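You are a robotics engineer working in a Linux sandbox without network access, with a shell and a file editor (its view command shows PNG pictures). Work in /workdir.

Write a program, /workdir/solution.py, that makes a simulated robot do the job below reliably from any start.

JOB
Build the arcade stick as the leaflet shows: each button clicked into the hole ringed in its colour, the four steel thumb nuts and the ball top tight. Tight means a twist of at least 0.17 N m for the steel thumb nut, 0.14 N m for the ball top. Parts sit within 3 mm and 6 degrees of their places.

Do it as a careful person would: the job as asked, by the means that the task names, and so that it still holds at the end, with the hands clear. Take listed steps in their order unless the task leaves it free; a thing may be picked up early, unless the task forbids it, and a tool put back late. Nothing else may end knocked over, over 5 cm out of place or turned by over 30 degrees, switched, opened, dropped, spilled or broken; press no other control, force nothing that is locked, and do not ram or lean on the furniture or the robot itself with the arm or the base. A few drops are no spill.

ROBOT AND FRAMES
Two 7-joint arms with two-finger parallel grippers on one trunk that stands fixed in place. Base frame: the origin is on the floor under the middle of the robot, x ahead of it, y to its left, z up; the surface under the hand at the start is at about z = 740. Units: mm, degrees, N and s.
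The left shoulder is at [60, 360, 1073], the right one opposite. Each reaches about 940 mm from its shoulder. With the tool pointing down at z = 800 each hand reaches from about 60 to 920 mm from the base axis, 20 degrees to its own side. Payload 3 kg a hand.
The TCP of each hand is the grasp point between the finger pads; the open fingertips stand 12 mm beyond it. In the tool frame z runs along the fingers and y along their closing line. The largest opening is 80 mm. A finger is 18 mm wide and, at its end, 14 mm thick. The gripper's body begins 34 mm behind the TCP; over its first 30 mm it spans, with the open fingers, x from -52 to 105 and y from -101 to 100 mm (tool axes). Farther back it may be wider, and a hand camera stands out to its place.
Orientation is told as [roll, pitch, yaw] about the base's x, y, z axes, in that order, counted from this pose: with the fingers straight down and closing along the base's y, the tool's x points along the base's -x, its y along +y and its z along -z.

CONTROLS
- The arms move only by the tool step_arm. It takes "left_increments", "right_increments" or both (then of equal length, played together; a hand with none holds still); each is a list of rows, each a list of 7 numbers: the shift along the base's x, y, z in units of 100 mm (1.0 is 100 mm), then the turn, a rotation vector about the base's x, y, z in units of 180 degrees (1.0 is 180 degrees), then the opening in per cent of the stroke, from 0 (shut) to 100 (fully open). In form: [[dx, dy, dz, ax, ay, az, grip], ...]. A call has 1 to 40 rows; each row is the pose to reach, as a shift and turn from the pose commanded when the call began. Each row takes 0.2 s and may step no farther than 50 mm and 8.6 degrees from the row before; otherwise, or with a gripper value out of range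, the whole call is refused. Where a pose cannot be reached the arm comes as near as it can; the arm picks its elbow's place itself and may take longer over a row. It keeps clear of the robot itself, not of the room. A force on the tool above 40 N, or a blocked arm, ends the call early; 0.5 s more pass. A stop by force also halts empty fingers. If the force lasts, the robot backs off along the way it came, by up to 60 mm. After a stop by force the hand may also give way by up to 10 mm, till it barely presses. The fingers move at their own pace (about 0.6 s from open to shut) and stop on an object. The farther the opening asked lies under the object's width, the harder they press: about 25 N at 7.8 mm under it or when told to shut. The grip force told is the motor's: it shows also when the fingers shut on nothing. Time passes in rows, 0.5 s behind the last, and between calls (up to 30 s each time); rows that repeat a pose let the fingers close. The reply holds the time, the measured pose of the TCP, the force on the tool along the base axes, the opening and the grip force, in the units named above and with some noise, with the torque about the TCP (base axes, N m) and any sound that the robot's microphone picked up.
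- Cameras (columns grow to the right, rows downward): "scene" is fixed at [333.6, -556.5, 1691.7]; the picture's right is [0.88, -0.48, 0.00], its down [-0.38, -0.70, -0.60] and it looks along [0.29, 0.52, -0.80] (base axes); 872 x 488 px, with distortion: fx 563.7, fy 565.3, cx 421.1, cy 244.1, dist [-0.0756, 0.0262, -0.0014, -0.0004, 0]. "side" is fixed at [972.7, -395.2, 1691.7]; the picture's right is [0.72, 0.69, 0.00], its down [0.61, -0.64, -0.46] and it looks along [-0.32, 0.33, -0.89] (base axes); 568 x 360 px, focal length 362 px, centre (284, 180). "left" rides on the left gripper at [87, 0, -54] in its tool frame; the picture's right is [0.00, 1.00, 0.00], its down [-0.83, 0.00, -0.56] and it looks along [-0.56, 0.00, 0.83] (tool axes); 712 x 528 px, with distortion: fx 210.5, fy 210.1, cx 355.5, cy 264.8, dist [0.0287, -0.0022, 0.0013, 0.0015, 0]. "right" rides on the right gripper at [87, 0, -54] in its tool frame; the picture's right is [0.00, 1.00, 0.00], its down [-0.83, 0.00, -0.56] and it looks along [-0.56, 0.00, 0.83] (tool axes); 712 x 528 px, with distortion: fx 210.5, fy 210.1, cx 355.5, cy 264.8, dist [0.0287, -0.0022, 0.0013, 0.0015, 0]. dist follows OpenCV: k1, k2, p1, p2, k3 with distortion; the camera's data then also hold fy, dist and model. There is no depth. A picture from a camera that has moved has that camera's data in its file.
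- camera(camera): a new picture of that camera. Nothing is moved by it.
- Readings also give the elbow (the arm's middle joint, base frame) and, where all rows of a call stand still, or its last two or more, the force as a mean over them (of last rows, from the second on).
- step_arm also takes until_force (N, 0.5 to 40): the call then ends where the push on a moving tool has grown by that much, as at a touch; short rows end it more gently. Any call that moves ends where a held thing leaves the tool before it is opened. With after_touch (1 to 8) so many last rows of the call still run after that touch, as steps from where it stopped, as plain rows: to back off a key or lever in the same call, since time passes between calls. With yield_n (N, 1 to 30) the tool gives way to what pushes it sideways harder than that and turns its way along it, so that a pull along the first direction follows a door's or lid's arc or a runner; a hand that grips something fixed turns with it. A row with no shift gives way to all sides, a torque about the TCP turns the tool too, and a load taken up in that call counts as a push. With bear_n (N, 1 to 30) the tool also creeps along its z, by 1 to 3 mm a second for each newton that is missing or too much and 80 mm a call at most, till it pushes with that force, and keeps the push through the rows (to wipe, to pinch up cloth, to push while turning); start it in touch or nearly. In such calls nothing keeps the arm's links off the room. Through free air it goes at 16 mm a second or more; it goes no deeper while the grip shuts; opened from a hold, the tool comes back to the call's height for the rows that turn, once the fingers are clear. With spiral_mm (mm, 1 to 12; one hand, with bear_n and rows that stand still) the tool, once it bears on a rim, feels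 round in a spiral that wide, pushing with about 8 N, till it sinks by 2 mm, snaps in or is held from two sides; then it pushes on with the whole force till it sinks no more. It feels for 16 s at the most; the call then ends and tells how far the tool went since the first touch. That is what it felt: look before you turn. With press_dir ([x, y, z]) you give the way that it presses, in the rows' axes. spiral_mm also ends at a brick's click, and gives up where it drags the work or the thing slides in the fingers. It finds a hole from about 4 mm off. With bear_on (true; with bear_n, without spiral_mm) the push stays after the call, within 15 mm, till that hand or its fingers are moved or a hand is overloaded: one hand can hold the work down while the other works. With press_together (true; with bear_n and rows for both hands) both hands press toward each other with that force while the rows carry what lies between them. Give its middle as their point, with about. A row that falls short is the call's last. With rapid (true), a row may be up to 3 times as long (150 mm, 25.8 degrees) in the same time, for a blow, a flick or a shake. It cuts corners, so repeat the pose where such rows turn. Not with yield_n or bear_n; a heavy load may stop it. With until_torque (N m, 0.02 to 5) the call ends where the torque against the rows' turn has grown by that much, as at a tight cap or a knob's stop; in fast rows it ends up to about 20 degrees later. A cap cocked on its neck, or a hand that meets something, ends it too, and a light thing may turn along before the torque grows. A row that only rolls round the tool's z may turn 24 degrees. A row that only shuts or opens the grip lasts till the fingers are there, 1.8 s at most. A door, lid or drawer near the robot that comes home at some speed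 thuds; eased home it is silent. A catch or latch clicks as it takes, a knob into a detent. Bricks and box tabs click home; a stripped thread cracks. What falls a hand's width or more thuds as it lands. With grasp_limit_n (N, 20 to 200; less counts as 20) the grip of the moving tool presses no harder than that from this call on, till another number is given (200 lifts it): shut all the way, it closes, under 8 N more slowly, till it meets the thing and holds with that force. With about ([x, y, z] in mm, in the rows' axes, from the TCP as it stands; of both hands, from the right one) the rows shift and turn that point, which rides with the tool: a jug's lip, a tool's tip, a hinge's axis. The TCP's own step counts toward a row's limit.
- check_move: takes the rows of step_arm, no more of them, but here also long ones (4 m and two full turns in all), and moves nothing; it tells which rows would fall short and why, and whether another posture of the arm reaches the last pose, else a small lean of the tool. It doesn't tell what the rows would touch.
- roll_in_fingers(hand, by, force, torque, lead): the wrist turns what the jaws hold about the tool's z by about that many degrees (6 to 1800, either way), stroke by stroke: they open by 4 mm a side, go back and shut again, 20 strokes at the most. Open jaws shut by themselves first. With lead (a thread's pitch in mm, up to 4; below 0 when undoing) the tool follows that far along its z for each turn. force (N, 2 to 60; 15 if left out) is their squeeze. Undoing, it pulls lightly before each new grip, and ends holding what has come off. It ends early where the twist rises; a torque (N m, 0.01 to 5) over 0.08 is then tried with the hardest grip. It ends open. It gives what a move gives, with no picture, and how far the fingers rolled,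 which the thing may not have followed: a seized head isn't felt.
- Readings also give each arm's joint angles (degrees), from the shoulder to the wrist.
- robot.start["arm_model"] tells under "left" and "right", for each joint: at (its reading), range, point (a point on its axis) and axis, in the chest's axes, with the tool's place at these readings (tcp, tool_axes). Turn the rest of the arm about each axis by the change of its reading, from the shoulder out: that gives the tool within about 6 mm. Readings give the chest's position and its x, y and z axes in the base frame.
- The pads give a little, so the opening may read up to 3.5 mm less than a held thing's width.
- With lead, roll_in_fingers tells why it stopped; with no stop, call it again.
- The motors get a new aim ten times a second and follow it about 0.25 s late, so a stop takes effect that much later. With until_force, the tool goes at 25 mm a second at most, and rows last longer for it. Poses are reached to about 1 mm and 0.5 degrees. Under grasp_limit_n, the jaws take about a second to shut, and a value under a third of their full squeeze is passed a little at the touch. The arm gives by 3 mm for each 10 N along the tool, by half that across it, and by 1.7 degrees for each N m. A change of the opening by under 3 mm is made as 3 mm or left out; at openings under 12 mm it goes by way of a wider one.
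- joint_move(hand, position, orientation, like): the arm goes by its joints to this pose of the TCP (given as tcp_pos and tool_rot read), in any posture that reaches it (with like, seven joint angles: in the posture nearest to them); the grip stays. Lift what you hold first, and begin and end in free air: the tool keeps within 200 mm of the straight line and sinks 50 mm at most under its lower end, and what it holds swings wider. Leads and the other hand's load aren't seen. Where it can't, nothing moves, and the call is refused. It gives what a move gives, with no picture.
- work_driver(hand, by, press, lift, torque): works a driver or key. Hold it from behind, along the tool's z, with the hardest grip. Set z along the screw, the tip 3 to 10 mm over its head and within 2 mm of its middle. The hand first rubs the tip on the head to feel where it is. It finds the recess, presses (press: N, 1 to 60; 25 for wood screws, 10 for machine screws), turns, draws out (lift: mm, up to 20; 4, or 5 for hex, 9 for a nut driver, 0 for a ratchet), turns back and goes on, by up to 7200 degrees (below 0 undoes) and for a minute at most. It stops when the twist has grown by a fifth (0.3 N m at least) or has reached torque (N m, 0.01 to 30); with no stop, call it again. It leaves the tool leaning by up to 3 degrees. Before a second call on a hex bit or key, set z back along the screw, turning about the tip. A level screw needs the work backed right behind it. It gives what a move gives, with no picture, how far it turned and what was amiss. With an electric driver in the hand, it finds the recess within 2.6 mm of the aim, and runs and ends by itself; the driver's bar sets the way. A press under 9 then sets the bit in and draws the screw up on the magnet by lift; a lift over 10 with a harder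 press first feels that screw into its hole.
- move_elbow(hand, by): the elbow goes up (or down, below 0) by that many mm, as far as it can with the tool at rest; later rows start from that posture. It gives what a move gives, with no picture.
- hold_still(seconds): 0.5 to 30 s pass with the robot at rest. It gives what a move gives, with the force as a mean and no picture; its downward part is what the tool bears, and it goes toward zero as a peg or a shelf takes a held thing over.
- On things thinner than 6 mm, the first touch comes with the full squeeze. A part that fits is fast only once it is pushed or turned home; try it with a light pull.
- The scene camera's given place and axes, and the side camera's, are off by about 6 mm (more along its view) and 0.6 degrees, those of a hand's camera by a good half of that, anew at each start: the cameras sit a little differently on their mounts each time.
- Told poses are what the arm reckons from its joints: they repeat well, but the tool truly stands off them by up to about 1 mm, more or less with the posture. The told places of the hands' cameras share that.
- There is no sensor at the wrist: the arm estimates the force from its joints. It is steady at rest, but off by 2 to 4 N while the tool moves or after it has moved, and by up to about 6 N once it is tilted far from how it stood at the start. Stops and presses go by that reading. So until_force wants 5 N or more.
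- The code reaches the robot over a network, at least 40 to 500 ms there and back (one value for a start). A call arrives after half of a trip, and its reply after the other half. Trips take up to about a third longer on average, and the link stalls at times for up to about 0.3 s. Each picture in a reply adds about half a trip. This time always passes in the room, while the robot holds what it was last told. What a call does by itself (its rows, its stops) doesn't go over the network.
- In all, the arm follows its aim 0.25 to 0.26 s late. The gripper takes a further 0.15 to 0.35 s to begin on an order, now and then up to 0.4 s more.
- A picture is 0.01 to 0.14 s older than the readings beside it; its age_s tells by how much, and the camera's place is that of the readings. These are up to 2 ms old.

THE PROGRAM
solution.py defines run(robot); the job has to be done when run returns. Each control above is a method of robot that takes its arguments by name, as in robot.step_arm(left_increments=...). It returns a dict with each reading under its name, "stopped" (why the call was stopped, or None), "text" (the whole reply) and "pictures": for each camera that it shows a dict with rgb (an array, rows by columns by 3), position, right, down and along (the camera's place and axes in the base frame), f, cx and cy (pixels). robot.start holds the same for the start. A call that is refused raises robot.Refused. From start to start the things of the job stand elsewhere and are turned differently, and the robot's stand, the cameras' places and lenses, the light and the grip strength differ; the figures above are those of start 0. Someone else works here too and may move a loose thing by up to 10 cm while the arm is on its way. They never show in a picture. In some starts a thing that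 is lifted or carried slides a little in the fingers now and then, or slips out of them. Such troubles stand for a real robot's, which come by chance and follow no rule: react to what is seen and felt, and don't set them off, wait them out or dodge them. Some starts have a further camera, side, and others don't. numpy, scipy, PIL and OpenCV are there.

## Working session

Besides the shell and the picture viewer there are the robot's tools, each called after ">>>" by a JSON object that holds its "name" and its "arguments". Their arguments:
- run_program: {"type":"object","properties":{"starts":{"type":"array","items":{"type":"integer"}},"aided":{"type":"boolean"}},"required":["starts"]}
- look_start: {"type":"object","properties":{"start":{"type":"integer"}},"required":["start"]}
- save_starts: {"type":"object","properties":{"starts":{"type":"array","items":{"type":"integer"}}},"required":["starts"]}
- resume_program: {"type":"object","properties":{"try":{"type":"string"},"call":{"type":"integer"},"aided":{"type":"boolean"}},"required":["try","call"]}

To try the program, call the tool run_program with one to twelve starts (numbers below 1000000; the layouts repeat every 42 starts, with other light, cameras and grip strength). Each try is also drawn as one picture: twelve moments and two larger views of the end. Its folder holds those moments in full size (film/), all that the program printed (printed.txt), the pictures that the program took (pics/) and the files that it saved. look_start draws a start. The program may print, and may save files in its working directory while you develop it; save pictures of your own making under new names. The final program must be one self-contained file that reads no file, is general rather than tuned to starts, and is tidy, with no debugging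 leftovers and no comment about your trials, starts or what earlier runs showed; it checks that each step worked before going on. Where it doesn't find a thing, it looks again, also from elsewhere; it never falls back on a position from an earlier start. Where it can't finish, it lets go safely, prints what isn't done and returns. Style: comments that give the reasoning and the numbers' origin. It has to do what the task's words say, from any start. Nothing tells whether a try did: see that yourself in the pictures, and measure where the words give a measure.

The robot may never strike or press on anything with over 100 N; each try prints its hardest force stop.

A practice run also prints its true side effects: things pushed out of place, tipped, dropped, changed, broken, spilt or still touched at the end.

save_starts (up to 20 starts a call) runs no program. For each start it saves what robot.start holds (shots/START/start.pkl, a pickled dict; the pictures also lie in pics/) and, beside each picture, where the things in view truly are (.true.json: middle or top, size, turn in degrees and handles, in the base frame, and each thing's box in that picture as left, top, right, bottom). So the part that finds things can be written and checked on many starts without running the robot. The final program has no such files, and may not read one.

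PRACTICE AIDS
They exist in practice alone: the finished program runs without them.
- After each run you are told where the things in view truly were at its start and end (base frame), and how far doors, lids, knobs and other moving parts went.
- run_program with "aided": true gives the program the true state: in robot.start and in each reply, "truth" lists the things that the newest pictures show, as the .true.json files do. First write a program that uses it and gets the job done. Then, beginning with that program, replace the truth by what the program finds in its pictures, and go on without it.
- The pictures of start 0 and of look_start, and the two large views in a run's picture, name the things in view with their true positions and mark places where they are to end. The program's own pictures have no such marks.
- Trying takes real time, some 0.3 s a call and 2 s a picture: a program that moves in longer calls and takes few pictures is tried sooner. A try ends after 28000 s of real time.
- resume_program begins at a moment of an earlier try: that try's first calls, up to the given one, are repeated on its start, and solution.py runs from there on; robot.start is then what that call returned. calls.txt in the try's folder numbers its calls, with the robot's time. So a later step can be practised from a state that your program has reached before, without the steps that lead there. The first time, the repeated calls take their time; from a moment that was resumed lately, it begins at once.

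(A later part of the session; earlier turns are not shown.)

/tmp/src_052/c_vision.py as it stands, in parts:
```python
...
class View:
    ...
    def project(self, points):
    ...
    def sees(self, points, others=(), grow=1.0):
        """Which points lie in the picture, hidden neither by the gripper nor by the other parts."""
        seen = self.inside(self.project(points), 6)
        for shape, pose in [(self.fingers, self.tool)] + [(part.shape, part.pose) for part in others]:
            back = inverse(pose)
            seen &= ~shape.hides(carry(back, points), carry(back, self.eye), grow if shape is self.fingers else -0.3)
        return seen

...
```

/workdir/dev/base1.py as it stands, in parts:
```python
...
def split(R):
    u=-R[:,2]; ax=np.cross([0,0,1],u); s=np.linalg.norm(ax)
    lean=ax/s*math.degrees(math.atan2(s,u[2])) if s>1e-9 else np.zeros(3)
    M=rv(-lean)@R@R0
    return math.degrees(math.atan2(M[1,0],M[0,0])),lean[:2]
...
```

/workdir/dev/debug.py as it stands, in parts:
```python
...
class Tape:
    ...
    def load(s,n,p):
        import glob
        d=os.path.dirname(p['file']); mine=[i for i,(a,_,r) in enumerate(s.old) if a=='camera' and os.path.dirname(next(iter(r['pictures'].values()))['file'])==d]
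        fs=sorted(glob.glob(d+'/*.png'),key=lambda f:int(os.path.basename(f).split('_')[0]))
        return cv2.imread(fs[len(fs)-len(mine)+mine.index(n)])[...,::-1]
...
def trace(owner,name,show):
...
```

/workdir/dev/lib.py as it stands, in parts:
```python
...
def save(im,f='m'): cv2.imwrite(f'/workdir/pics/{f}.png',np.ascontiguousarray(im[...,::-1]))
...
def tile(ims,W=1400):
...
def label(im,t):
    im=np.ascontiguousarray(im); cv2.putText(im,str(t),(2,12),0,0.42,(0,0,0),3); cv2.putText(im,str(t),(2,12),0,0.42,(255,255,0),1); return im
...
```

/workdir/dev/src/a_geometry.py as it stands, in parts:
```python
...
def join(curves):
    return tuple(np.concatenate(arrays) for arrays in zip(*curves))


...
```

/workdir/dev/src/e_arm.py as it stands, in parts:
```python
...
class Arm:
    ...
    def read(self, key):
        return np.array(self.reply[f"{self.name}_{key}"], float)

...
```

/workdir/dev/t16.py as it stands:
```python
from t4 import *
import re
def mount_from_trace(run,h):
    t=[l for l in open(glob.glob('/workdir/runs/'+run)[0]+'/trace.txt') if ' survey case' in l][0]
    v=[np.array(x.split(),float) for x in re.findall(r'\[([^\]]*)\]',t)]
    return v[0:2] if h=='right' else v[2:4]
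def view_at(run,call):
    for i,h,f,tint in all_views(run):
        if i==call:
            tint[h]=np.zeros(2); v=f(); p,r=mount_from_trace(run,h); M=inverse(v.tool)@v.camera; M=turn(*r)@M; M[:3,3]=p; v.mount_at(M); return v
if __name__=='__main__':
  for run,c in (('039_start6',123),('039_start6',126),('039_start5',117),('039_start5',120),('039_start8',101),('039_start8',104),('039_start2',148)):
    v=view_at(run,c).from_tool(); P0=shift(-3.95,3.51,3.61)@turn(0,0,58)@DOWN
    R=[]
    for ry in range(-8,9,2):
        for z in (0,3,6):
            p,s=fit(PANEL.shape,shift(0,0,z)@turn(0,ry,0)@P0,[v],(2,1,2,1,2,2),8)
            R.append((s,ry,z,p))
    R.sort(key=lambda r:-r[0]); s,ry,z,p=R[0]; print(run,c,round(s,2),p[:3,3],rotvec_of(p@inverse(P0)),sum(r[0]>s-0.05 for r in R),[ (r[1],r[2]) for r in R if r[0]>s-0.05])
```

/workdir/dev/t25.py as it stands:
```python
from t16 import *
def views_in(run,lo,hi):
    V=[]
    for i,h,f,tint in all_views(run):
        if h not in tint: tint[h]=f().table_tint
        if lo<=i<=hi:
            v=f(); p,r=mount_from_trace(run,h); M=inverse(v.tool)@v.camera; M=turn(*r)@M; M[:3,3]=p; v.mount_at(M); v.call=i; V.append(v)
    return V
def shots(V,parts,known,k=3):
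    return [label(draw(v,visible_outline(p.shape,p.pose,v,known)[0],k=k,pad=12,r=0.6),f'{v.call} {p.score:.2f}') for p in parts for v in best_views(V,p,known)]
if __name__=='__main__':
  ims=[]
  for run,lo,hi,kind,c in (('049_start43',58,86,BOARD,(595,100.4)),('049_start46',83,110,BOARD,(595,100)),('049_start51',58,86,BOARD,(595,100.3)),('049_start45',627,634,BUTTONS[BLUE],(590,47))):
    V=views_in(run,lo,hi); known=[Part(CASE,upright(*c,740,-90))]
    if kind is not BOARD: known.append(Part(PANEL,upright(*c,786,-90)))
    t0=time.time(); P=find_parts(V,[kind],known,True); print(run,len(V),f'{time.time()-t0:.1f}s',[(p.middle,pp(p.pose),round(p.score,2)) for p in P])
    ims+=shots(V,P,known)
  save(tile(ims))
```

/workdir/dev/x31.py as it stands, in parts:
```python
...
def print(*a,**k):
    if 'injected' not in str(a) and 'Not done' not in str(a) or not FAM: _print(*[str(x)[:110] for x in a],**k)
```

```bash
cd /workdir/dev; cat traces.py; for s in 2001 2016 2034 2013; do echo "== $s"; grep -E "INJECT|BELIEF|FAILED|Trouble|put_down" ../runs/057_start$s/trace.txt | cut -c1-200 | head -14; done
```

```text
trace(Bench,'survey',lambda r,s:'case '+pp(s.built[0].pose)+' mounts '+' '.join(str(a.mount[:3,3])+str(rotvec_of(a.mount@inverse(a.told_mount))) for a in s.arms))
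trace(Bench,'take_stock',lambda r,s,*a:'; '.join(f'{p.kind.name[:6]} {p.pose[0,3]:.0f},{p.pose[1,3]:.0f} {p.score:.2f}' for p in s.loose)+' MISSING '+str([k.name for k in KINDS if k.count>sum(p.kind is k for p in s.loose+s.built+s.fixtures)]))
trace(Bench,'best_grasp',lambda g,s,parts,targets=None,ignored=():f'{parts[0].kind.name} mounting={bool(targets)} '+(f'{g.arm.name} cost {g.cost:.1f} w{g.width:.1f} at {pp(g.part.pose@g.hold)} to {pp(g.target@g.hold)}' if g else 'none'))
trace(Bench,'follow',lambda r,s,p,v,reach:pp(p.pose)+f' {LAST[0].score:.2f} {r}')
LAST=[None]
_ex=examine
def examine(*a,**k):
    LAST[0]=_ex(*a,**k); return LAST[0]
trace(Bench,'fit_held',lambda r,s,a,*x,**k:f'{a.held.pose[:3,3]} {rotvec_of(a.held.pose@DOWN)} {a.held.score:.2f} w{a.read("grip_width")} f{a.read("finger_force")}')
trace(Job,'check_held',lambda r,s,a,*x,**k:f'{a.held.pose[:3,3]} {rotvec_of(a.held.pose@DOWN)} {a.held.score:.2f} w{a.read("grip_width")}')
trace(Job,'locate',lambda r,s,*a,**k:pp(s.built[0].pose))
trace(Job,'locate_shaft',lambda r,s,*a,**k:str(carry(inverse(s.built[0].pose),s.known(LEVER).pose[:3,3])))
trace(Arm,'touch',lambda r,a,*x,**k:f'left {r:.1f} {pp(a.told())} F{a.read("contact_force")} {"stop" if a.reply["stopped"] else ""} '+' '.join(l for l in a.reply['text'].split('\n') if 'heard' in l))
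for _n in ('mount','lower','click','screw','put_down','pick'): trace(Job if hasattr(Job,_n) and _n in Job.__dict__ else Bench,_n,lambda r,*a,**k:'ok')
trace(Job,'recover',lambda r,s:'done')
trace(Job,'read_rings',lambda r,s:str([k.name[:3] for k in s.rings.values()]))
trace(Arm,'can_follow',lambda r,a,p:'' if r else 'NO '+TAPE.log[-1][2]['text'][:120])
trace(Arm,'lift_elbow',lambda r,a:str(a.read('joint angles').round()) if TAPE.log[-1][0]=='move_elbow' else '')

trace(Arm,'feels_twist',lambda r,a,t:f'{r} '+str([x for x in a.reply['text'].split('\n') if x.startswith(('fingers r','strokes'))]))
trace(Job,'start_thread',lambda r,s,a,seat,home:f'{(a.told()-home)[:3,3]} F{a.read("contact_force")} '+str([x[-22:] for x in a.reply['text'].split('\n') if 'first touch' in x]))

trace(Arm,'unwind',lambda r,a:str(a.read('joint angles').round()))
trace(Bench,'search',lambda r,a:'done')
== 2001
58 118s INJECT board (682.7,-81.2,823.8) y6.6 t0.3
68 135s BELIEF board [ 695. -108.  748.]/t19/0.92 TRUE 757,-193,771/t0 695,-107,751/t18
86 185s put_down ok
128 256s INJECT lever (723.0,167.4,825.4) y-41.7 t0.2
138 273s BELIEF lever [722. 168. 760.]/t0/0.65 TRUE 722,167,781/t0 722,168,780/t0
== 2016
56 114s INJECT board (600.6,62.8,822.2) y-41.8 t12.4
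56 114s put_down TROUBLE injected drop
66 131s BELIEF board [657.  67. 760.]/t19/0.91 TRUE 818,66,784/t21 654,66,763/t19
82 181s put_down ok
120 238s INJECT lever (684.4,49.4,857.9) y-60.5 t0.4
130 256s BELIEF lever [682.  49. 767.]/t0/0.73 TRUE 780,168,806/t0 681,49,786/t0
== 2034
259 202s INJECT washer (682.1,-11.0,821.1) y42.7 t12.8
259 202s put_down TROUBLE injected drop
292 260s BELIEF washer [584. 314. 767.]/t6/0.63 TRUE 684,6,747/t0
334 352s INJECT lever (701.5,113.7,857.9) y-45.8 t0.6
344 370s BELIEF lever [653. 134. 775.]/t115/0.47 TRUE 700,114,836/t0 634,137,765/t115
373 461s put_down ok
== 2013
140 166s INJECT lever (839.0,79.4,823.5) y-17.4 t13.0
140 166s put_down TROUBLE injected drop
150 185s BELIEF lever [844.  80. 760.]/t0/0.64 TRUE 841,79,780/t0 844,80,780/t0
247 276s put_down TROUBLE the lever has slipped out of the fingers
257 295s BELIEF lever [843.  80. 760.]/t0/0.61 TRUE 844,80,781/t0 843,81,780/t0
358 401s put_down ok
375 440s put_down ok
415 513s INJECT lever (566.6,100.3,871.2) y90.2 t0.8
425 532s BELIEF lever [552.  94. 760.]/t0/0.60 TRUE 466,60,806/t0 551,95,780/t0
```

>>> {"name": "run_program", "arguments": {"starts": [1001,1002,1003,1010], "aided": true}}

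```text
start 1001: the program ran to its end; ended at 3723 s after 1645 calls; force stops 0; side effects: none; picture: runs/058_start1001/film.png
truly, at the start (base frame, mm): lever unit middle [737.0, 239.0, 780.0], turned -92.0 degrees; encoder board middle [762.0, 59.0, 761.0], turned -89.0 degrees; shaft sleeve middle [561.0, -284.0, 757.0], turned 45.0 degrees; dust washer middle [764.0, -52.0, 757.0], turned -89.0 degrees; control panel middle [643.0, 393.0, 768.0], turned 5.0 degrees; steel thumb nut middle [483.0, -66.0, 746.0], turned 180.0 degrees; steel thumb nut middle [532.0, -333.0, 746.0], turned 88.0 degrees; steel thumb nut middle [712.0, -133.0, 746.0], turned -140.0 degrees; steel thumb nut middle [587.0, -220.0, 746.0], turned 2.0 degrees; red arcade button middle [638.0, -221.0, 755.0], turned 82.0 degrees; yellow arcade button middle [610.0, -63.0, 755.0], turned 85.0 degrees; blue arcade button middle [730.0, -254.0, 755.0], turned -94.0 degrees; white arcade button middle [468.0, -119.0, 755.0], turned -19.0 degrees; blue arcade button middle [544.0, -72.0, 755.0], turned -139.0 degrees; white arcade button middle [436.0, 91.0, 755.0], turned 88.0 degrees; red arcade button middle [680.0, -75.0, 755.0], turned 98.0 degrees
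truly, at the end (base frame, mm): lever unit middle [590.0, 176.0, 786.0], turned -89.0 degrees; encoder board middle [588.0, 55.0, 760.0], turned -91.0 degrees; shaft sleeve middle [591.0, 176.0, 801.0], turned -95.0 degrees; dust washer middle [591.0, 177.0, 791.0], turned 15.0 degrees; control panel middle [593.0, 100.0, 788.0], turned -90.0 degrees; steel thumb nut middle [662.0, 211.0, 796.0], turned 107.0 degrees; steel thumb nut middle [659.0, -13.0, 796.0], turned -41.0 degrees; steel thumb nut middle [525.0, -11.0, 796.0], turned 38.0 degrees; steel thumb nut middle [528.0, 213.0, 796.0], turned -160.0 degrees; red arcade button middle [601.0, 118.0, 784.0], turned 81.0 degrees; yellow arcade button middle [613.0, 79.0, 784.0], turned 99.0 degrees; blue arcade button middle [563.0, 118.0, 784.0], turned 113.0 degrees; white arcade button middle [495.0, -2.0, 755.0], turned -28.0 degrees; blue arcade button middle [613.0, 41.0, 784.0], turned -139.0 degrees; white arcade button middle [575.0, 80.0, 784.0], turned 72.0 degrees; red arcade button middle [575.0, 42.0, 784.0], turned -172.0 degrees
white button: the fingers read 0.0 mm on the white button
FAILED white button no loose white button is to be seen
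washer: the washer does not go in
washer: the washer does not go in
calls 1646 real 3043 cpu 837

start 1002: the program ran to its end; ended at 2307 s after 1062 calls; force stops 0; side effects: none; picture: runs/058_start1002/film.png
truly, at the start (base frame, mm): lever unit middle [804.0, 137.0, 780.0], turned -90.0 degrees; encoder board middle [797.0, 6.0, 761.0], turned 50.0 degrees; shaft sleeve middle [866.0, -386.0, 757.0], turned -44.0 degrees; dust washer middle [803.0, -106.0, 757.0], turned -93.0 degrees; control panel middle [697.0, 279.0, 768.0], turned -3.0 degrees; steel thumb nut middle [720.0, -175.0, 746.0], turned -173.0 degrees; steel thumb nut middle [726.0, -236.0, 746.0], turned 81.0 degrees; steel thumb nut middle [739.0, -277.0, 746.0], turned 9.0 degrees; steel thumb nut middle [583.0, -171.0, 746.0], turned 135.0 degrees; red arcade button middle [404.0, -228.0, 755.0], turned -5.0 degrees; yellow arcade button middle [508.0, 70.0, 755.0], turned 148.0 degrees; blue arcade button middle [768.0, -173.0, 755.0], turned -172.0 degrees; white arcade button middle [544.0, -264.0, 755.0], turned -49.0 degrees; blue arcade button middle [824.0, -170.0, 755.0], turned 6.0 degrees; white arcade button middle [490.0, -94.0, 755.0], turned 46.0 degrees; red arcade button middle [650.0, -213.0, 755.0], turned 122.0 degrees
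truly, at the end (base frame, mm): shaft sleeve middle [642.0, 75.0, 801.0], turned -3.0 degrees; dust washer middle [642.0, 75.0, 791.0], turned -46.0 degrees; control panel middle [645.0, -1.0, 788.0], turned -90.0 degrees; steel thumb nut middle [578.0, -113.0, 796.0], turned -46.0 degrees; steel thumb nut middle [579.0, 111.0, 796.0], turned 159.0 degrees; steel thumb nut middle [712.0, -114.0, 796.0], turned -1.0 degrees; steel thumb nut middle [713.0, 110.0, 796.0], turned -84.0 degrees; red arcade button middle [653.0, 17.0, 784.0], turned -5.0 degrees; yellow arcade button middle [621.0, -97.0, 784.0], turned 43.0 degrees; blue arcade button middle [615.0, 17.0, 784.0], turned 141.0 degrees; white arcade button middle [659.0, -97.0, 784.0], turned 70.0 degrees; blue arcade button middle [665.0, -59.0, 784.0], turned 9.0 degrees; white arcade button middle [627.0, -21.0, 784.0], turned 165.0 degrees; red arcade button middle [627.0, -59.0, 784.0], turned 91.0 degrees; yellow arcade button middle [665.0, -21.0, 784.0], turned 166.0 degrees; black arcade button middle [703.0, 7.0, 784.0], turned -157.0 degrees
The arcade stick is built.
calls 1063 real 1559 cpu 318

start 1003: the program ran to its end; ended at 4028 s after 1671 calls; force stops 1, the hardest at 40 N; side effects: none; picture: runs/058_start1003/film.png
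truly, at the start (base frame, mm): lever unit middle [758.0, 178.0, 780.0], turned -73.0 degrees; encoder board middle [741.0, 51.0, 761.0], turned 157.0 degrees; shaft sleeve middle [641.0, -138.0, 757.0], turned 114.0 degrees; dust washer middle [729.0, -35.0, 757.0], turned -90.0 degrees; control panel middle [560.0, 322.0, 768.0], turned 3.0 degrees; steel thumb nut middle [587.0, -223.0, 746.0], turned 107.0 degrees; steel thumb nut middle [872.0, -320.0, 746.0], turned -55.0 degrees; steel thumb nut middle [634.0, -261.0, 746.0], turned 56.0 degrees; steel thumb nut middle [694.0, -309.0, 746.0], turned 124.0 degrees; red arcade button middle [803.0, -343.0, 755.0], turned -153.0 degrees; yellow arcade button middle [761.0, -199.0, 755.0], turned 172.0 degrees; blue arcade button middle [404.0, -108.0, 755.0], turned 70.0 degrees; white arcade button middle [574.0, -174.0, 755.0], turned -82.0 degrees; blue arcade button middle [475.0, -202.0, 755.0], turned -49.0 degrees; white arcade button middle [621.0, -379.0, 755.0], turned -1.0 degrees; red arcade button middle [465.0, -269.0, 755.0], turned 178.0 degrees
truly, at the end (base frame, mm): lever unit middle [594.0, 129.0, 786.0], turned -91.0 degrees; encoder board middle [590.0, 8.0, 760.0], turned -92.0 degrees; shaft sleeve middle [594.0, 129.0, 801.0], turned 94.0 degrees; dust washer middle [697.0, 81.0, 747.0], turned -67.0 degrees; control panel middle [597.0, 54.0, 788.0], turned -91.0 degrees; steel thumb nut middle [527.0, -57.0, 796.0], turned -24.0 degrees; steel thumb nut middle [666.0, 164.0, 796.0], turned -168.0 degrees; steel thumb nut middle [661.0, -60.0, 796.0], turned 174.0 degrees; steel thumb nut middle [532.0, 167.0, 796.0], turned 109.0 degrees; red arcade button middle [578.0, -4.0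, 784.0], turned -64.0 degrees; yellow arcade button middle [617.0, 33.0, 784.0], turned -114.0 degrees; blue arcade button middle [616.0, -5.0, 784.0], turned 126.0 degrees; white arcade button middle [579.0, 34.0, 784.0], turned 7.0 degrees; blue arcade button middle [567.0, 72.0, 784.0], turned -90.0 degrees; white arcade button middle [497.0, -184.0, 756.0], turned -23.0 degrees; red arcade button middle [605.0, 71.0, 784.0], turned 177.0 degrees
board: the board has slipped out of the fingers
thumb nut: the thumb nut has come off its thread
thumb nut: the fingers read 0.0 mm on the thumb nut
FAILED white button no loose white button is to be seen
yellow button: the fingers read 0.0 mm on the yellow button
yellow button: the fingers read 0.0 mm on the yellow button
yellow button: the right arm was stopped on its way: out of reach
yellow button: the right arm was stopped on its way: out of reach
yellow button: the right arm was stopped on its way: out of reach
FAILED yellow button the yellow button could not be set in
black button: the fingers met something on their way down to the black button
washer: there is no way to grasp the washer
washer: there is no way to grasp the washer
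washer: there is no way to grasp the washer
washer: there is no way to grasp the washer
washer: there is no way to grasp the washer
FAILED washer the washer could not be set in
ball top: the ball top has slipped out of the fingers
ball top: the ball top has come off its thread
ball top: the ball top has come off its thread
ball top: the ball top has come off its thread
ball top: the ball top has come off its thread
FAILED ball top the ball top could not be set in
calls 1672 real 3483 cpu 1325

start 1010: the program ran to its end; ended at 4462 s after 1992 calls; force stops 14, the hardest at 49 N; side effects: as lever is still touched; picture: runs/058_start1010/film.png
truly, at the start (base frame, mm): lever unit middle [764.0, 248.0, 780.0], turned -69.0 degrees; encoder board middle [737.0, 100.0, 761.0], turned -94.0 degrees; shaft sleeve middle [764.0, -177.0, 757.0], turned 147.0 degrees; dust washer middle [729.0, -10.0, 757.0], turned -94.0 degrees; control panel middle [610.0, 404.0, 768.0], turned -2.0 degrees; steel thumb nut middle [348.0, -172.0, 746.0], turned -85.0 degrees; steel thumb nut middle [632.0, -110.0, 746.0], turned 4.0 degrees; steel thumb nut middle [649.0, -343.0, 746.0], turned -6.0 degrees; steel thumb nut middle [439.0, -314.0, 746.0], turned 177.0 degrees; red arcade button middle [401.0, -143.0, 755.0], turned -108.0 degrees; yellow arcade button middle [557.0, -124.0, 755.0], turned 64.0 degrees; blue arcade button middle [437.0, -223.0, 755.0], turned -78.0 degrees; white arcade button middle [776.0, -233.0, 755.0], turned 3.0 degrees; blue arcade button middle [390.0, 133.0, 755.0], turned -144.0 degrees; white arcade button middle [473.0, 10.0, 755.0], turned 163.0 degrees; red arcade button middle [684.0, -122.0, 755.0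], turned -121.0 degrees
truly, at the end (base frame, mm): lever unit middle [399.0, 48.0, 788.0], turned -68.0 degrees; encoder board middle [445.0, -67.0, 760.0], turned -68.0 degrees; shaft sleeve middle [356.0, 28.0, 796.0], turned -102.0 degrees; dust washer middle [364.0, -3.0, 791.0], turned -113.0 degrees; control panel middle [432.0, -23.0, 788.0], turned -68.0 degrees; steel thumb nut middle [328.0, 55.0, 796.0], turned 154.0 degrees; steel thumb nut middle [537.0, -102.0, 796.0], turned -173.0 degrees; steel thumb nut middle [453.0, 105.0, 796.0], turned -148.0 degrees; steel thumb nut middle [413.0, -152.0, 796.0], turned -12.0 degrees; red arcade button middle [433.0, -3.0, 785.0], turned -104.0 degrees; yellow arcade button middle [458.0, -34.0, 784.0], turned 116.0 degrees; blue arcade button middle [398.0, -18.0, 784.0], turned 109.0 degrees; white arcade button middle [606.0, -121.0, 756.0], turned 90.0 degrees; blue arcade button middle [473.0, -70.0, 784.0], turned -136.0 degrees; white arcade button middle [423.0, -49.0, 784.0], turned -24.0 degrees; red arcade button middle [438.0, -84.0, 784.0], turned -114.0 degrees
blue button: the fingers met something on their way down to the blue button
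blue button: the right arm was stopped on its way: out of reach
FAILED white button no loose white button is to be seen
yellow button: the right arm was stopped on its way: out of reach
black button: the black button has slipped out of the fingers
black button: the right arm was stopped on its way: out of reach
black button: the black button has slipped out of the fingers
black button: the black button can't be got into a good grip
black button: the black button can't be got into a good grip
FAILED black button the black button could not be set in
washer: the washer does not go in
washer: the left arm was stopped on its way: stopped in row 8 (left hand): the force on the tool passed its li
washer: the left arm was stopped on its way: stopped in row 3 (left hand): the force on the tool passed its li
washer: the left arm was stopped on its way: stopped in row 3 (left hand): the force on the tool passed its li
washer: the left arm was stopped on its way: stopped in row 3 (left hand): the force on the tool passed its li
FAILED washer the washer could not be set in
ball top: the left arm was stopped on its way: stopped in row 9 (left hand): the force on the tool passed its 
ball top: the left arm was stopped on its way: stopped in row 2 (left hand): the force on the tool passed its 
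ball top: the left arm was stopped on its way: stopped in row 3 (left hand): the force on the tool passed its 
ball top: the left arm was stopped on its way: stopped in row 6 (left hand): the force on the tool passed its 
ball top: the left arm was stopped on its way: stopped in row 4 (left hand): the force on the tool passed its 
ball top: the left arm was stopped on its way: stopped in row 4 (left hand): the force on the tool passed its 
FAILED ball top the ball top could not be set in
While withdrawing: the left arm was stopped on its way: stopped in row 14 (left hand): the force on the tool p
While withdrawing: the left arm was stopped on its way: stopped in row 7 (left hand): the force on the tool pa
calls 1993 real 3780 cpu 1444
```

```bash
cd /workdir/dev; cat > inj.py <<'E'
import sys,re
# compact: per injection, the true resting pose (nearest non-standard) and what followed
for run in sys.argv[1:]:
    print('==',run); L=open(f'/workdir/runs/{run}/trace.txt').read().split('\n')
    for l in L:
        if 'INJECT' in l: print(l[:90])
        elif 'BELIEF' in l:
            b,t=l.split('TRUE'); B=re.findall(r'\[([^\]]*)\]/t(\d+)/([\d.]+)',b); T=re.findall(r'(-?\d+),(-?\d+),(\d+)/t(\d+)',t)
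            out=[]
            for c,ti,s in B:
                c=[float(x) for x in c.split()]
                d,n=min(((abs(c[0]-int(x[0]))+abs(c[1]-int(x[1])),x) for x in T),default=(99,None))
                if int(ti)>3 or d>4 or int(n[3])>3: out.append(f'[{c[0]:.0f},{c[1]:.0f},{c[2]:.0f}/t{ti}/{s} ~ {",".join(n) if n else None}]')
            odd=[','.join(x) for x in T if int(x[3])>3][-2:]
            print('   ',l.split()[0],'B',len(B),*out,'odd',*odd)
        elif 'FAILED' in l or ('TROUBLE' in l and ' mount ' in l and 'injected' not in l): print('   ',l[:110])
        elif 'put_down ok' in l: print('   ',l[:30])
E
python3 inj.py 058_start1001 058_start1002
```

```text
== 058_start1001
132 231s INJECT thumb nut (587.9,-220.1,779.0) y14.9 t0.2
    143 B 4 odd
221 464s INJECT thumb nut (482.5,75.7,805.8) y-83.6 t0.1
    232 B 3 odd
331 771s INJECT thumb nut (599.9,-107.3,798.6) y149.4 t0.2
    341 B 2 odd
467 1141s INJECT thumb nut (594.1,-88.7,798.6) y-50.1 t0.2
    478 B 1 odd
580 1416s INJECT blue button (672.2,22.6,850.4) y27.6 t0.6
    590 B 2 [693,-16,757/t84/0.69 ~ 691,-16,756,84] odd 691,-17,756,84 691,-16,756,84
    607 1493s put_down ok
645 1554s INJECT yellow button (610.7,-63.9,801.1) y90.1 t0.2
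    655 B 2 [847,-206,757/t0/0.85 ~ 611,-63,755,0] odd
695 1646s INJECT white button (492.2,58.1,836.5) y128.7 t0.9
    730 B 1 odd 495,-4,755,180
    850 2023s mount TROUBLE the fingers read 0.0 mm on the white button
    860 B 1 [579,76,801/t165/0.42 ~ 575,80,784,0] odd 495,-4,755,180
    1010 2456s mount TROUBLE no loose white button is to be seen
    1010 2456s FAILED white button no loose white button is to be seen
1025 2520s INJECT yellow button (592.4,-115.0,811.0) y48.3 t14.3
    1058 B 1 [495,-45,757/t89/0.58 ~ 613,80,784,0] odd
    1074 2654s put_down ok
1171 2811s INJECT sleeve (483.3,21.6,816.9) y81.0 t0.1
    1203 B 1 [454,-32,747/t91/0.97 ~ 454,-33,746,90] odd 454,-33,746,90
    1222 2960s put_down ok
1268 3046s INJECT washer (476.1,-22.1,810.3) y53.2 t4.2
    1300 B 1 odd
    1400 3278s mount TROUBLE the washer does not go in
    1406 3294s put_down ok
    1415 B 1 odd
    1517 3441s mount TROUBLE the washer does not go in
    1525 3458s put_down ok
    1534 B 1 [363,0,741/t0/1.00 ~ 362,1,745,11] odd 362,1,745,11 362,2,745,11
1581 3550s INJECT ball top (816.4,-301.6,784.6) y45.3 t0.1
    1591 B 1 [816,-301,756/t0/0.99 ~ None] odd
== 058_start1002
138 248s INJECT thumb nut (534.2,-146.3,798.0) y175.3 t0.1
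    149 B 4 odd
212 441s INJECT thumb nut (542.7,71.2,813.7) y-31.5 t0.7
    222 B 3 odd
284 636s INJECT thumb nut (535.7,-169.3,801.4) y125.3 t6.0
    294 B 2 odd
356 847s INJECT thumb nut (522.9,56.8,808.7) y-9.2 t7.7
    366 B 1 odd
    382 923s put_down ok
443 1076s INJECT red button (404.4,-227.2,802.0) y59.9 t0.3
    453 B 2 odd
491 1164s INJECT blue button (699.2,40.4,838.5) y15.0 t0.4
    501 B 2 odd
564 1285s INJECT white button (552.2,-1.3,837.4) y142.2 t0.2
    574 B 2 odd
611 1384s INJECT blue button (707.2,-27.0,843.1) y65.3 t0.6
    621 B 1 [748,-58,756/t87/0.48 ~ 747,-56,756,84] odd 746,-56,756,84 747,-56,756,84
    648 1482s put_down ok
    675 1550s put_down ok
739 1655s INJECT white button (636.5,-11.1,843.9) y105.0 t0.2
    749 B 1 [652,-4,810/t62/0.42 ~ 650,-5,808,62] odd 650,-5,808,62
    766 1736s put_down ok
806 1798s INJECT yellow button (616.5,-37.6,843.5) y75.2 t0.7
    816 B 1 odd
905 1967s INJECT sleeve (601.1,-232.7,816.8) y25.9 t4.4
    915 B 1 odd
952 2054s INJECT washer (803.7,-106.2,790.4) y146.3 t0.7
    962 B 1 odd
1000 2139s INJECT ball top (808.5,-244.5,785.2) y15.1 t0.3
    1010 B 1 [809,-245,757/t0/1.00 ~ None] odd
```

```bash
cd /workdir/dev; python3 inj.py 058_start1003 058_start1010
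```

```text
== 058_start1003
    56 104s mount TROUBLE the board has slipped out of the fingers
    83 175s put_down ok
172 315s INJECT thumb nut (486.7,-97.0,798.8) y-178.3 t0.1
    182 B 4 odd
    208 398s mount TROUBLE the thumb nut has come off its thread
    218 B 4 odd 478,221,749,42
338 773s INJECT thumb nut (494.9,-41.9,813.8) y-123.9 t0.2
    348 B 3 odd
    366 845s put_down ok
442 1066s INJECT thumb nut (367.8,33.4,799.5) y-84.5 t1.3
    452 B 2 odd
531 1309s INJECT thumb nut (495.0,-69.5,781.0) y-172.9 t13.1
    541 B 1 odd
    550 1371s mount TROUBLE the fingers read 0.0 mm on the thumb nut
    560 B 1 odd
755 1845s INJECT white button (574.3,-173.9,801.7) y59.9 t0.1
    765 B 2 odd
858 2022s INJECT white button (557.5,-256.5,821.5) y48.0 t0.2
    891 B 0 odd 497,-184,756,84
    960 2285s mount TROUBLE no loose white button is to be seen
    960 2285s FAILED white button no loose white button is to be seen
975 2335s INJECT yellow button (569.9,-42.6,846.9) y-120.8 t0.4
    1011 B 1 [618,35,806/t175/0.50 ~ 617,33,784,0] odd
    1020 2470s mount TROUBLE the fingers read 0.0 mm on the yellow button
    1054 B 1 [616,34,805/t178/0.50 ~ 617,33,784,0] odd
    1076 2605s mount TROUBLE the fingers read 0.0 mm on the yellow button
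    1108 B 0 odd
    1203 2956s mount TROUBLE the right arm was stopped on its way: out of reach
    1207 2961s FAILED yellow button the yellow button could not be set in
    1219 2977s mount TROUBLE the fingers met something on their way down to the black button
    1257 3061s put_down ok
    1266 B 1 [367,0,754/t180/0.88 ~ 617,33,784,0] odd
1304 3166s INJECT black button (689.1,-50.8,849.8) y41.5 t0.4
    1336 B 1 [701,-143,758/t0/0.61 ~ None] odd
1376 3338s INJECT sleeve (572.5,-127.4,817.1) y101.7 t0.1
    1387 B 1 odd
1426 3445s INJECT washer (656.6,100.4,826.3) y117.3 t1.3
    1436 B 1 [697,82,747/t0/0.69 ~ 697,81,747,180] odd 697,81,747,180
    1436 3464s mount TROUBLE there is no way to grasp the washer
    1446 B 1 [697,82,747/t0/0.71 ~ 697,81,747,180] odd 697,81,747,180
    1446 3512s mount TROUBLE there is no way to grasp the washer
    1456 B 1 [697,82,747/t0/0.70 ~ 697,81,747,180] odd 697,81,747,180
    1456 3560s mount TROUBLE there is no way to grasp the washer
    1466 B 1 [697,82,747/t0/0.72 ~ 697,81,747,180] odd 697,81,747,180
    1466 3608s mount TROUBLE there is no way to grasp the washer
    1476 B 1 [697,82,747/t0/0.69 ~ 697,81,747,180] odd 697,81,747,180
    1476 3657s mount TROUBLE there is no way to grasp the washer
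    1476 3657s FAILED washer the washer could not be set in
1490 3709s INJECT ball top (517.4,-182.7,806.1) y109.4 t0.1
    1522 B 1 [534,-213,756/t0/0.99 ~ None] odd
    1534 3785s mount TROUBLE the ball top has slipped out of the fingers
    1545 B 1 [513,-144,758/t0/0.94 ~ None] odd
    1568 3846s mount TROUBLE the ball top has come off its thread
    1578 B 1 [618,96,807/t0/0.73 ~ None] odd
    1600 3903s mount TROUBLE the ball top has come off its thread
    1610 B 1 [613,104,807/t0/0.79 ~ None] odd
    1634 3962s mount TROUBLE the ball top has come off its thread
    1644 B 1 [612,101,807/t0/0.77 ~ None] odd
    1667 4020s mount TROUBLE the ball top has come off its thread
    1667 4020s FAILED ball top the ball top could not be set in
== 058_start1010
133 213s INJECT thumb nut (405.0,-25.8,798.5) y-76.1 t0.4
    143 B 4 odd
217 425s INJECT thumb nut (632.4,-111.4,778.5) y-60.0 t0.2
    227 B 3 odd
    251 504s put_down ok
328 696s INJECT thumb nut (441.7,-292.4,798.8) y61.8 t0.1
    364 B 2 odd
441 976s INJECT thumb nut (627.6,1.4,821.7) y-7.8 t0.1
    451 B 1 odd
556 1231s INJECT blue button (447.4,-132.0,821.5) y-84.5 t0.0
    566 B 2 [427,-196,757/t86/0.62 ~ 428,-195,756,84] odd 428,-195,756,84
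    582 1288s mount TROUBLE the fingers met something on their way down to the blue button
    593 B 2 [427,-196,756/t89/0.62 ~ 428,-195,756,84] odd 428,-195,756,84
    600 1332s mount TROUBLE the right arm was stopped on its way: out of reach
    611 B 2 [427,-195,756/t89/0.62 ~ 428,-195,756,84] odd 428,-195,756,84
    632 1414s put_down ok
697 1508s INJECT white button (546.5,-103.2,821.1) y104.9 t0.3
    729 B 1 odd 606,-121,756,84
    881 1879s mount TROUBLE no loose white button is to be seen
    881 1879s FAILED white button no loose white button is to be seen
894 1928s INJECT yellow button (525.8,-68.9,835.9) y-120.5 t0.4
    927 B 1 [481,-113,753/t179/0.73 ~ 613,81,784,0] odd
    979 2139s put_down ok
    992 2195s mount TROUBLE the right arm was stopped on its way: out of reach
    998 2208s put_down ok
    1029 B 1 [363,-60,758/t0/1.00 ~ 613,81,784,0] odd
1090 2388s INJECT black button (751.4,-314.5,800.2) y45.0 t0.2
    1101 B 1 [751,-315,757/t0/0.62 ~ None] odd
    1114 2435s mount TROUBLE the black button has slipped out of the fingers
    1124 B 1 [786,-317,753/t82/0.64 ~ None] odd
    1141 2499s put_down ok
    1144 2506s mount TROUBLE the right arm was stopped on its way: out of reach
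    1154 B 1 [360,-57,758/t0/1.00 ~ None] odd
    1170 2546s mount TROUBLE the black button has slipped out of the fingers
    1180 B 1 [593,152,803/t83/0.49 ~ None] odd
    1446 3260s mount TROUBLE the black button can't be got into a good grip
    1456 B 1 [593,152,803/t82/0.47 ~ None] odd
    1746 4028s mount TROUBLE the black button can't be got into a good grip
    1746 4028s FAILED black button the black button could not be set in
1760 4054s INJECT sleeve (763.0,-176.0,796.8) y44.9 t0.2
    1794 B 1 odd
1846 4218s INJECT washer (729.6,-10.3,788.9) y-33.8 t0.2
    1879 B 1 odd
    1977 4438s mount TROUBLE the washer does not go in
    1982 4445s FAILED washer the washer could not be set in
    1984 4449s mount TROUBLE the left arm was stopped on its way: stopped in row 9 (left hand): the force on the t
    1989 4456s FAILED ball top the ball top could not be set in
```

```bash
cd /workdir/dev; cat t29.py; awk '$1>=590 && $1<=601 || $1>=975 && $1<=1000|| $1>=1138 && $1<=1146' ../runs/058_start1010/trace.txt | grep -v take_stock | cut -c1-220; echo; awk '$1>=1190 && $1<=1208' ../runs/058_start1003/trace.txt | grep -v take_stock| cut -c1-220
```

```text
import pickle,sys,numpy as np
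np.set_printoptions(precision=2,suppress=True,linewidth=200)
run,h,a,b=sys.argv[1],sys.argv[2],int(sys.argv[3]),int(sys.argv[4])
L=pickle.load(open(f'/workdir/runs/{run}/log.pkl','rb'))
for i in range(a,b+1):
    n,k,r=L[i]
    if h+'_tcp_pos' in r: print(i,n[:5],np.array(r[h+'_tcp_pos']),np.array(r[h+'_tool_rot']),np.array(r[h+'_contact_force']),r[h+'_grip_width'],(r.get('stopped') or '')[:30],r.get('heard',''))
593 1307s recover done
593 1307s BELIEF blue button [390. 133. 757.]/t0/0.68 [ 427. -196.  756.]/t89/0.62 TRUE 428,-195,756/t84 390,133,755/t0
593 1307s best_grasp blue button mounting=True none
594 1307s best_grasp blue button mounting=False right cost 7.9 w32.2 at (421.3,-203.3,758.9) y-129.6 t47.2 to (362.9,-81.2,767.4) y100.2 t35.0
596 1318s lift_elbow [-103.   10.  124.  157.  -17.   30. -115.]
598 1322s follow (438.1,-181.4,756.1) y-48.2 t89.4 0.57 True
600 1332s pick TROUBLE the right arm was stopped on its way: out of reach
600 1332s mount TROUBLE the right arm was stopped on its way: out of reach
979 2139s search done
979 2139s put_down ok
979 2139s best_grasp yellow button mounting=True none
981 2173s best_grasp yellow button mounting=False right cost 6.3 w32.2 at (360.8,-62.7,761.0) y77.8 t29.3 to (360.5,-58.1,764.8) y139.0 t52.5
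983 2178s follow (364.9,-38.4,754.4) y-0.8 t81.8 0.60 True
985 2181s follow (365.2,-38.5,752.1) y-2.1 t79.8 0.74 True
988 2187s touch left 0.3 (361.3,-62.4,760.3) y78.0 t29.3 F[0.2 0.2 2.8]  
990 2189s pick ok
992 2195s put_down TROUBLE the right arm was stopped on its way: out of reach
992 2195s mount TROUBLE the right arm was stopped on its way: out of reach
993 2198s lift_elbow [ 91.  22. -32. 142. -60.  44. -21.]
997 2206s touch left 5.5 (360.7,-57.2,765.3) y140.2 t50.5 F[ 4.3 -0.4  1.3] stop 
998 2208s put_down ok
1140 2497s touch left 6.0 (361.4,-58.6,766.9) y147.5 t53.0 F[3.5 0.  1.2] stop 
1141 2499s put_down ok
1143 2502s lift_elbow [ 88.  27. -26. 140. -63.  47. -27.]
1144 2506s best_grasp TROUBLE the right arm was stopped on its way: out of reach
1144 2506s mount TROUBLE the right arm was stopped on its way: out of reach

1190 2935s can_follow NO right hand would fall short: row 20, 21, 22 (row 20: joint 1 at its end (1 is at the shoulder); short by 9.0 mm and 5.0 
1191 2935s best_grasp yellow button mounting=False right cost 25.4 w26.9 at (568.9,-46.9,814.9) y59.4 t60.3 to (352.9,0.5,756.0) y177.9 t45.0
1193 2940s follow (570.6,-42.6,819.1) y177.3 t0.0 0.37 True
1195 2944s follow (570.7,-42.6,819.3) y177.3 t0.0 0.36 True
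1198 2950s touch left -0.2 (569.4,-44.5,815.4) y59.5 t60.2 F[0.  3.6 3. ]  
1200 2952s pick ok
1202 2955s lift_elbow [-32.  65.  53. 135. -18. -33. -56.]
1203 2956s put_down TROUBLE the right arm was stopped on its way: out of reach
1203 2956s mount TROUBLE the right arm was stopped on its way: out of reach
1204 2957s lift_elbow [-35.  68.  60. 137.  -4. -33. -74.]
1205 2958s put_down TROUBLE the right arm was stopped on its way: out of reach
1205 2958s recover TROUBLE the right arm was stopped on its way: out of reach
1206 2959s lift_elbow [-36.  68.  61. 137.  -2. -32. -77.]
1207 2961s put_down TROUBLE the right arm was stopped on its way: out of reach
1207 2961s recover TROUBLE the right arm was stopped on its way: out of reach
1207 2961s FAILED yellow button the yellow button could not be set in
1208 2962s lift_elbow [-35.  67.  60. 138.  -3. -33. -75.]
```

```bash
cd /workdir/dev; cat > t37.py <<'E'
import pickle,sys,numpy as np
np.set_printoptions(precision=0,suppress=True,linewidth=200)
for run,h,cs in (('058_start1010','right',[594,595,596,597,599,600,989,990,991,992,1141,1142,1143,1144]),('058_start1003','right',range(1199,1209))):
    L=pickle.load(open(f'/workdir/runs/{run}/log.pkl','rb'))
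    for i in cs:
        n,k,r=L[i]
        if h+'_tcp_pos' in r: print(i,n[:5],len(k.get(h+'_increments',[])),np.array(r[h+'_tcp_pos']),np.array(r[h+'_tool_rot']),np.array(r[h+'_joint angles']),[l[:260] for l in r['text'].split('\n') if 'reach' in l or 'elbow' in l[:12]][:1])
print([ (j['range']) for j in L[0][2]['arm_model']['right']['joints']] if 'joints' in L[0][2]['arm_model']['right'] else L[0][2]['arm_model']['right'])
E
python3 t37.py
```

```text
595 step_ 2 [ 422. -205.  890.] [  0.   0. 150.] [-81.  29.  97. 154. -48.  40. -93.] ['left_elbow: [-95.8, 351.1, 1360.1]']
596 move_ 0 [ 422. -205.  890.] [  0.   0. 150.] [-103.   10.  124.  157.  -17.   30. -115.] ['left_elbow: [-95.8, 351.1, 1360.1]']
597 step_ 12 [ 421. -203.  851.] [   0.   -0. -130.] [ -55.    8.   74.  157.  -20.   23. -192.] ['left_elbow: [-95.8, 351.1, 1360.1]']
599 step_ 40 [ 410. -216.  850.] [ 36.  15. -59.] [-64.  40.  73. 173.  13. -32.  46.] ['left_elbow: [-95.8, 351.1, 1360.1]']
600 step_ 15 [ 409. -218.  852.] [ 35.  20. -65.] [-64.  38.  70. 174.   5. -33.  60.] ['left_elbow: [-95.8, 351.1, 1360.1]']
989 step_ 4 [361. -62. 760.] [  1. -29.  78.] [  48.   23.   -1.  142.  124.   19. -153.] ['left_elbow: [-63.0, 299.9, 1370.2]']
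991 step_ 4 [362. -63. 784.] [  1. -29.  78.] [  47.   19.    0.  145.  119.   17. -148.] ['left_elbow: [-63.0, 299.9, 1370.2]']
992 step_ 19 [361. -58. 812.] [-10.  48. 132.] [142.  65. -64. 146.  30.  28. -83.] ['left_elbow: [-63.0, 299.9, 1370.2]']
1141 step_ 4 [361. -59. 767.] [  4.  53. 150.] [114.  43. -49. 141. -40.  30. -39.] ['left_elbow: [-124.0, 412.1, 1338.0]']
1142 step_ 4 [362. -58. 793.] [  4.  53. 150.] [116.  39. -52. 143. -42.  33. -40.] ['left_elbow: [-124.0, 412.1, 1338.0]']
1143 move_ 0 [362. -58. 793.] [  4.  53. 150.] [ 88.  27. -26. 140. -63.  47. -27.] ['left_elbow: [-124.0, 412.1, 1338.0]']
1144 step_ 28 [ 348. -270.  970.] [-27.  15.  82.] [ 69. -57. -44. 174. -73.  70.  -8.] ['left_elbow: [-124.0, 412.1, 1338.0]']
1199 step_ 4 [569. -45. 816.] [  0. -60.  60.] [-41.  83.  68. 134.  13. -32. -98.] ['left_elbow: [-132.8, 439.1, 1324.0]']
1201 step_ 2 [569. -45. 831.] [  0. -60.  59.] [-41.  81.  69. 135.  14. -32. -97.] ['left_elbow: [-132.8, 439.1, 1324.0]']
1202 move_ 0 [570. -45. 832.] [  0. -60.  60.] [-32.  65.  53. 135. -18. -33. -56.] ['left_elbow: [-132.8, 439.1, 1324.0]']
1203 step_ 40 [563. -43. 840.] [ -7. -59.  67.] [-35.  68.  60. 137.  -4. -33. -74.] ['left_elbow: [-132.8, 439.1, 1324.0]']
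1204 move_ 0 [563. -43. 841.] [ -7. -59.  67.] [-35.  68.  60. 137.  -4. -33. -74.] ['left_elbow: [-132.8, 439.1, 1324.0]']
1205 step_ 24 [562. -43. 840.] [ -8. -59.  68.] [-36.  70.  62. 137.   1. -32. -81.] ['left_elbow: [-132.8, 439.1, 1324.0]']
1206 move_ 0 [562. -43. 840.] [ -8. -59.  68.] [-36.  68.  61. 137.  -2. -32. -77.] ['left_elbow: [-132.8, 439.1, 1324.0]']
1207 step_ 40 [560. -44. 840.] [ -9. -58.  70.] [-35.  66.  60. 138.  -3. -32. -75.] ['left_elbow: [-132.8, 439.1, 1324.0]']
1208 move_ 0 [560. -43. 840.] [ -9. -58.  70.] [-35.  67.  60. 138.  -3. -33. -75.] ['left_elbow: [-132.8, 439.1, 1324.0]']
{'at': [10.83, -17.41, 8.03, 141.03, 2.91, 56.21, 16.96], 'range': [[-164.0, 164.0], [-99.0, 99.0], [-164.0, 164.0], [6.0, 174.0], [-164.0, 164.0], [-33.0, 179.0], [-209.0, 119.0]], 'point': [[60.0, -360.0, 0.0], [60.0, -360.0, 0.0], [-32.8, -377.8, 301.5], [41.6, -351.8, 326.0], [389.7, -241.8, 181.1], [389.7, -241.8, 181.1], [473.9, -216.1, 74.2]], 'axis': [[0.0, 0.0, 1.0], [-0.1879, 0.9822, 0.0], [-0.2938, -0.0562, 0.9542], [-0.3169, 0.9475, -0.0418], [0.7956, 0.2416, -0.5556], [-0.2903, 0.9569, 0.0004], [0.0005, 0.0006, -1.0]], 'slides': [False, False, False, False, False, False, False], 'tcp': [474.0, -216.1, -25.8], 'tool_axes': [[-1.0, 0.0015, -0.0005], [0.0015, 1.0, 0.0006], [0.0005, 0.0006, -1.0]]}
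```

```bash
cd /workdir/dev; cat > t38.py <<'E'
from t25 import *
def crops(run,lo,hi,c,r=32,k=3,n=6):
    V=views_in(run,lo,hi); c=np.array([c],float); ims=[]
    V=sorted([v for v in V if v.sees(c)[0]],key=lambda v:np.linalg.norm(v.eye-c[0]))[:n]
    for v in V:
        x,y=v.project(c)[0].astype(int)
        im=cv2.copyMakeBorder(v.rgb,r,r,r,r,cv2.BORDER_CONSTANT)[y:y+2*r,x:x+2*r]
        cm=cv2.copyMakeBorder(PAL[v.colours],r,r,r,r,cv2.BORDER_CONSTANT)[y:y+2*r,x:x+2*r]
        ims.append(label(cv2.resize(np.vstack([im,cm]),None,fx=k,fy=k,interpolation=cv2.INTER_CUBIC),f'{v.call} {np.linalg.norm(v.eye-c[0]):.0f}'))
    return ims
if __name__=='__main__':
    save(tile(crops('058_start1001',696,730,(495,-4,755),n=7)+crops('058_start1003',859,891,(497,-184,756),n=7)+crops('058_start1010',698,729,(606,-121,756),n=7)))
E
python3 t38.py
```

```text
(no output)
```

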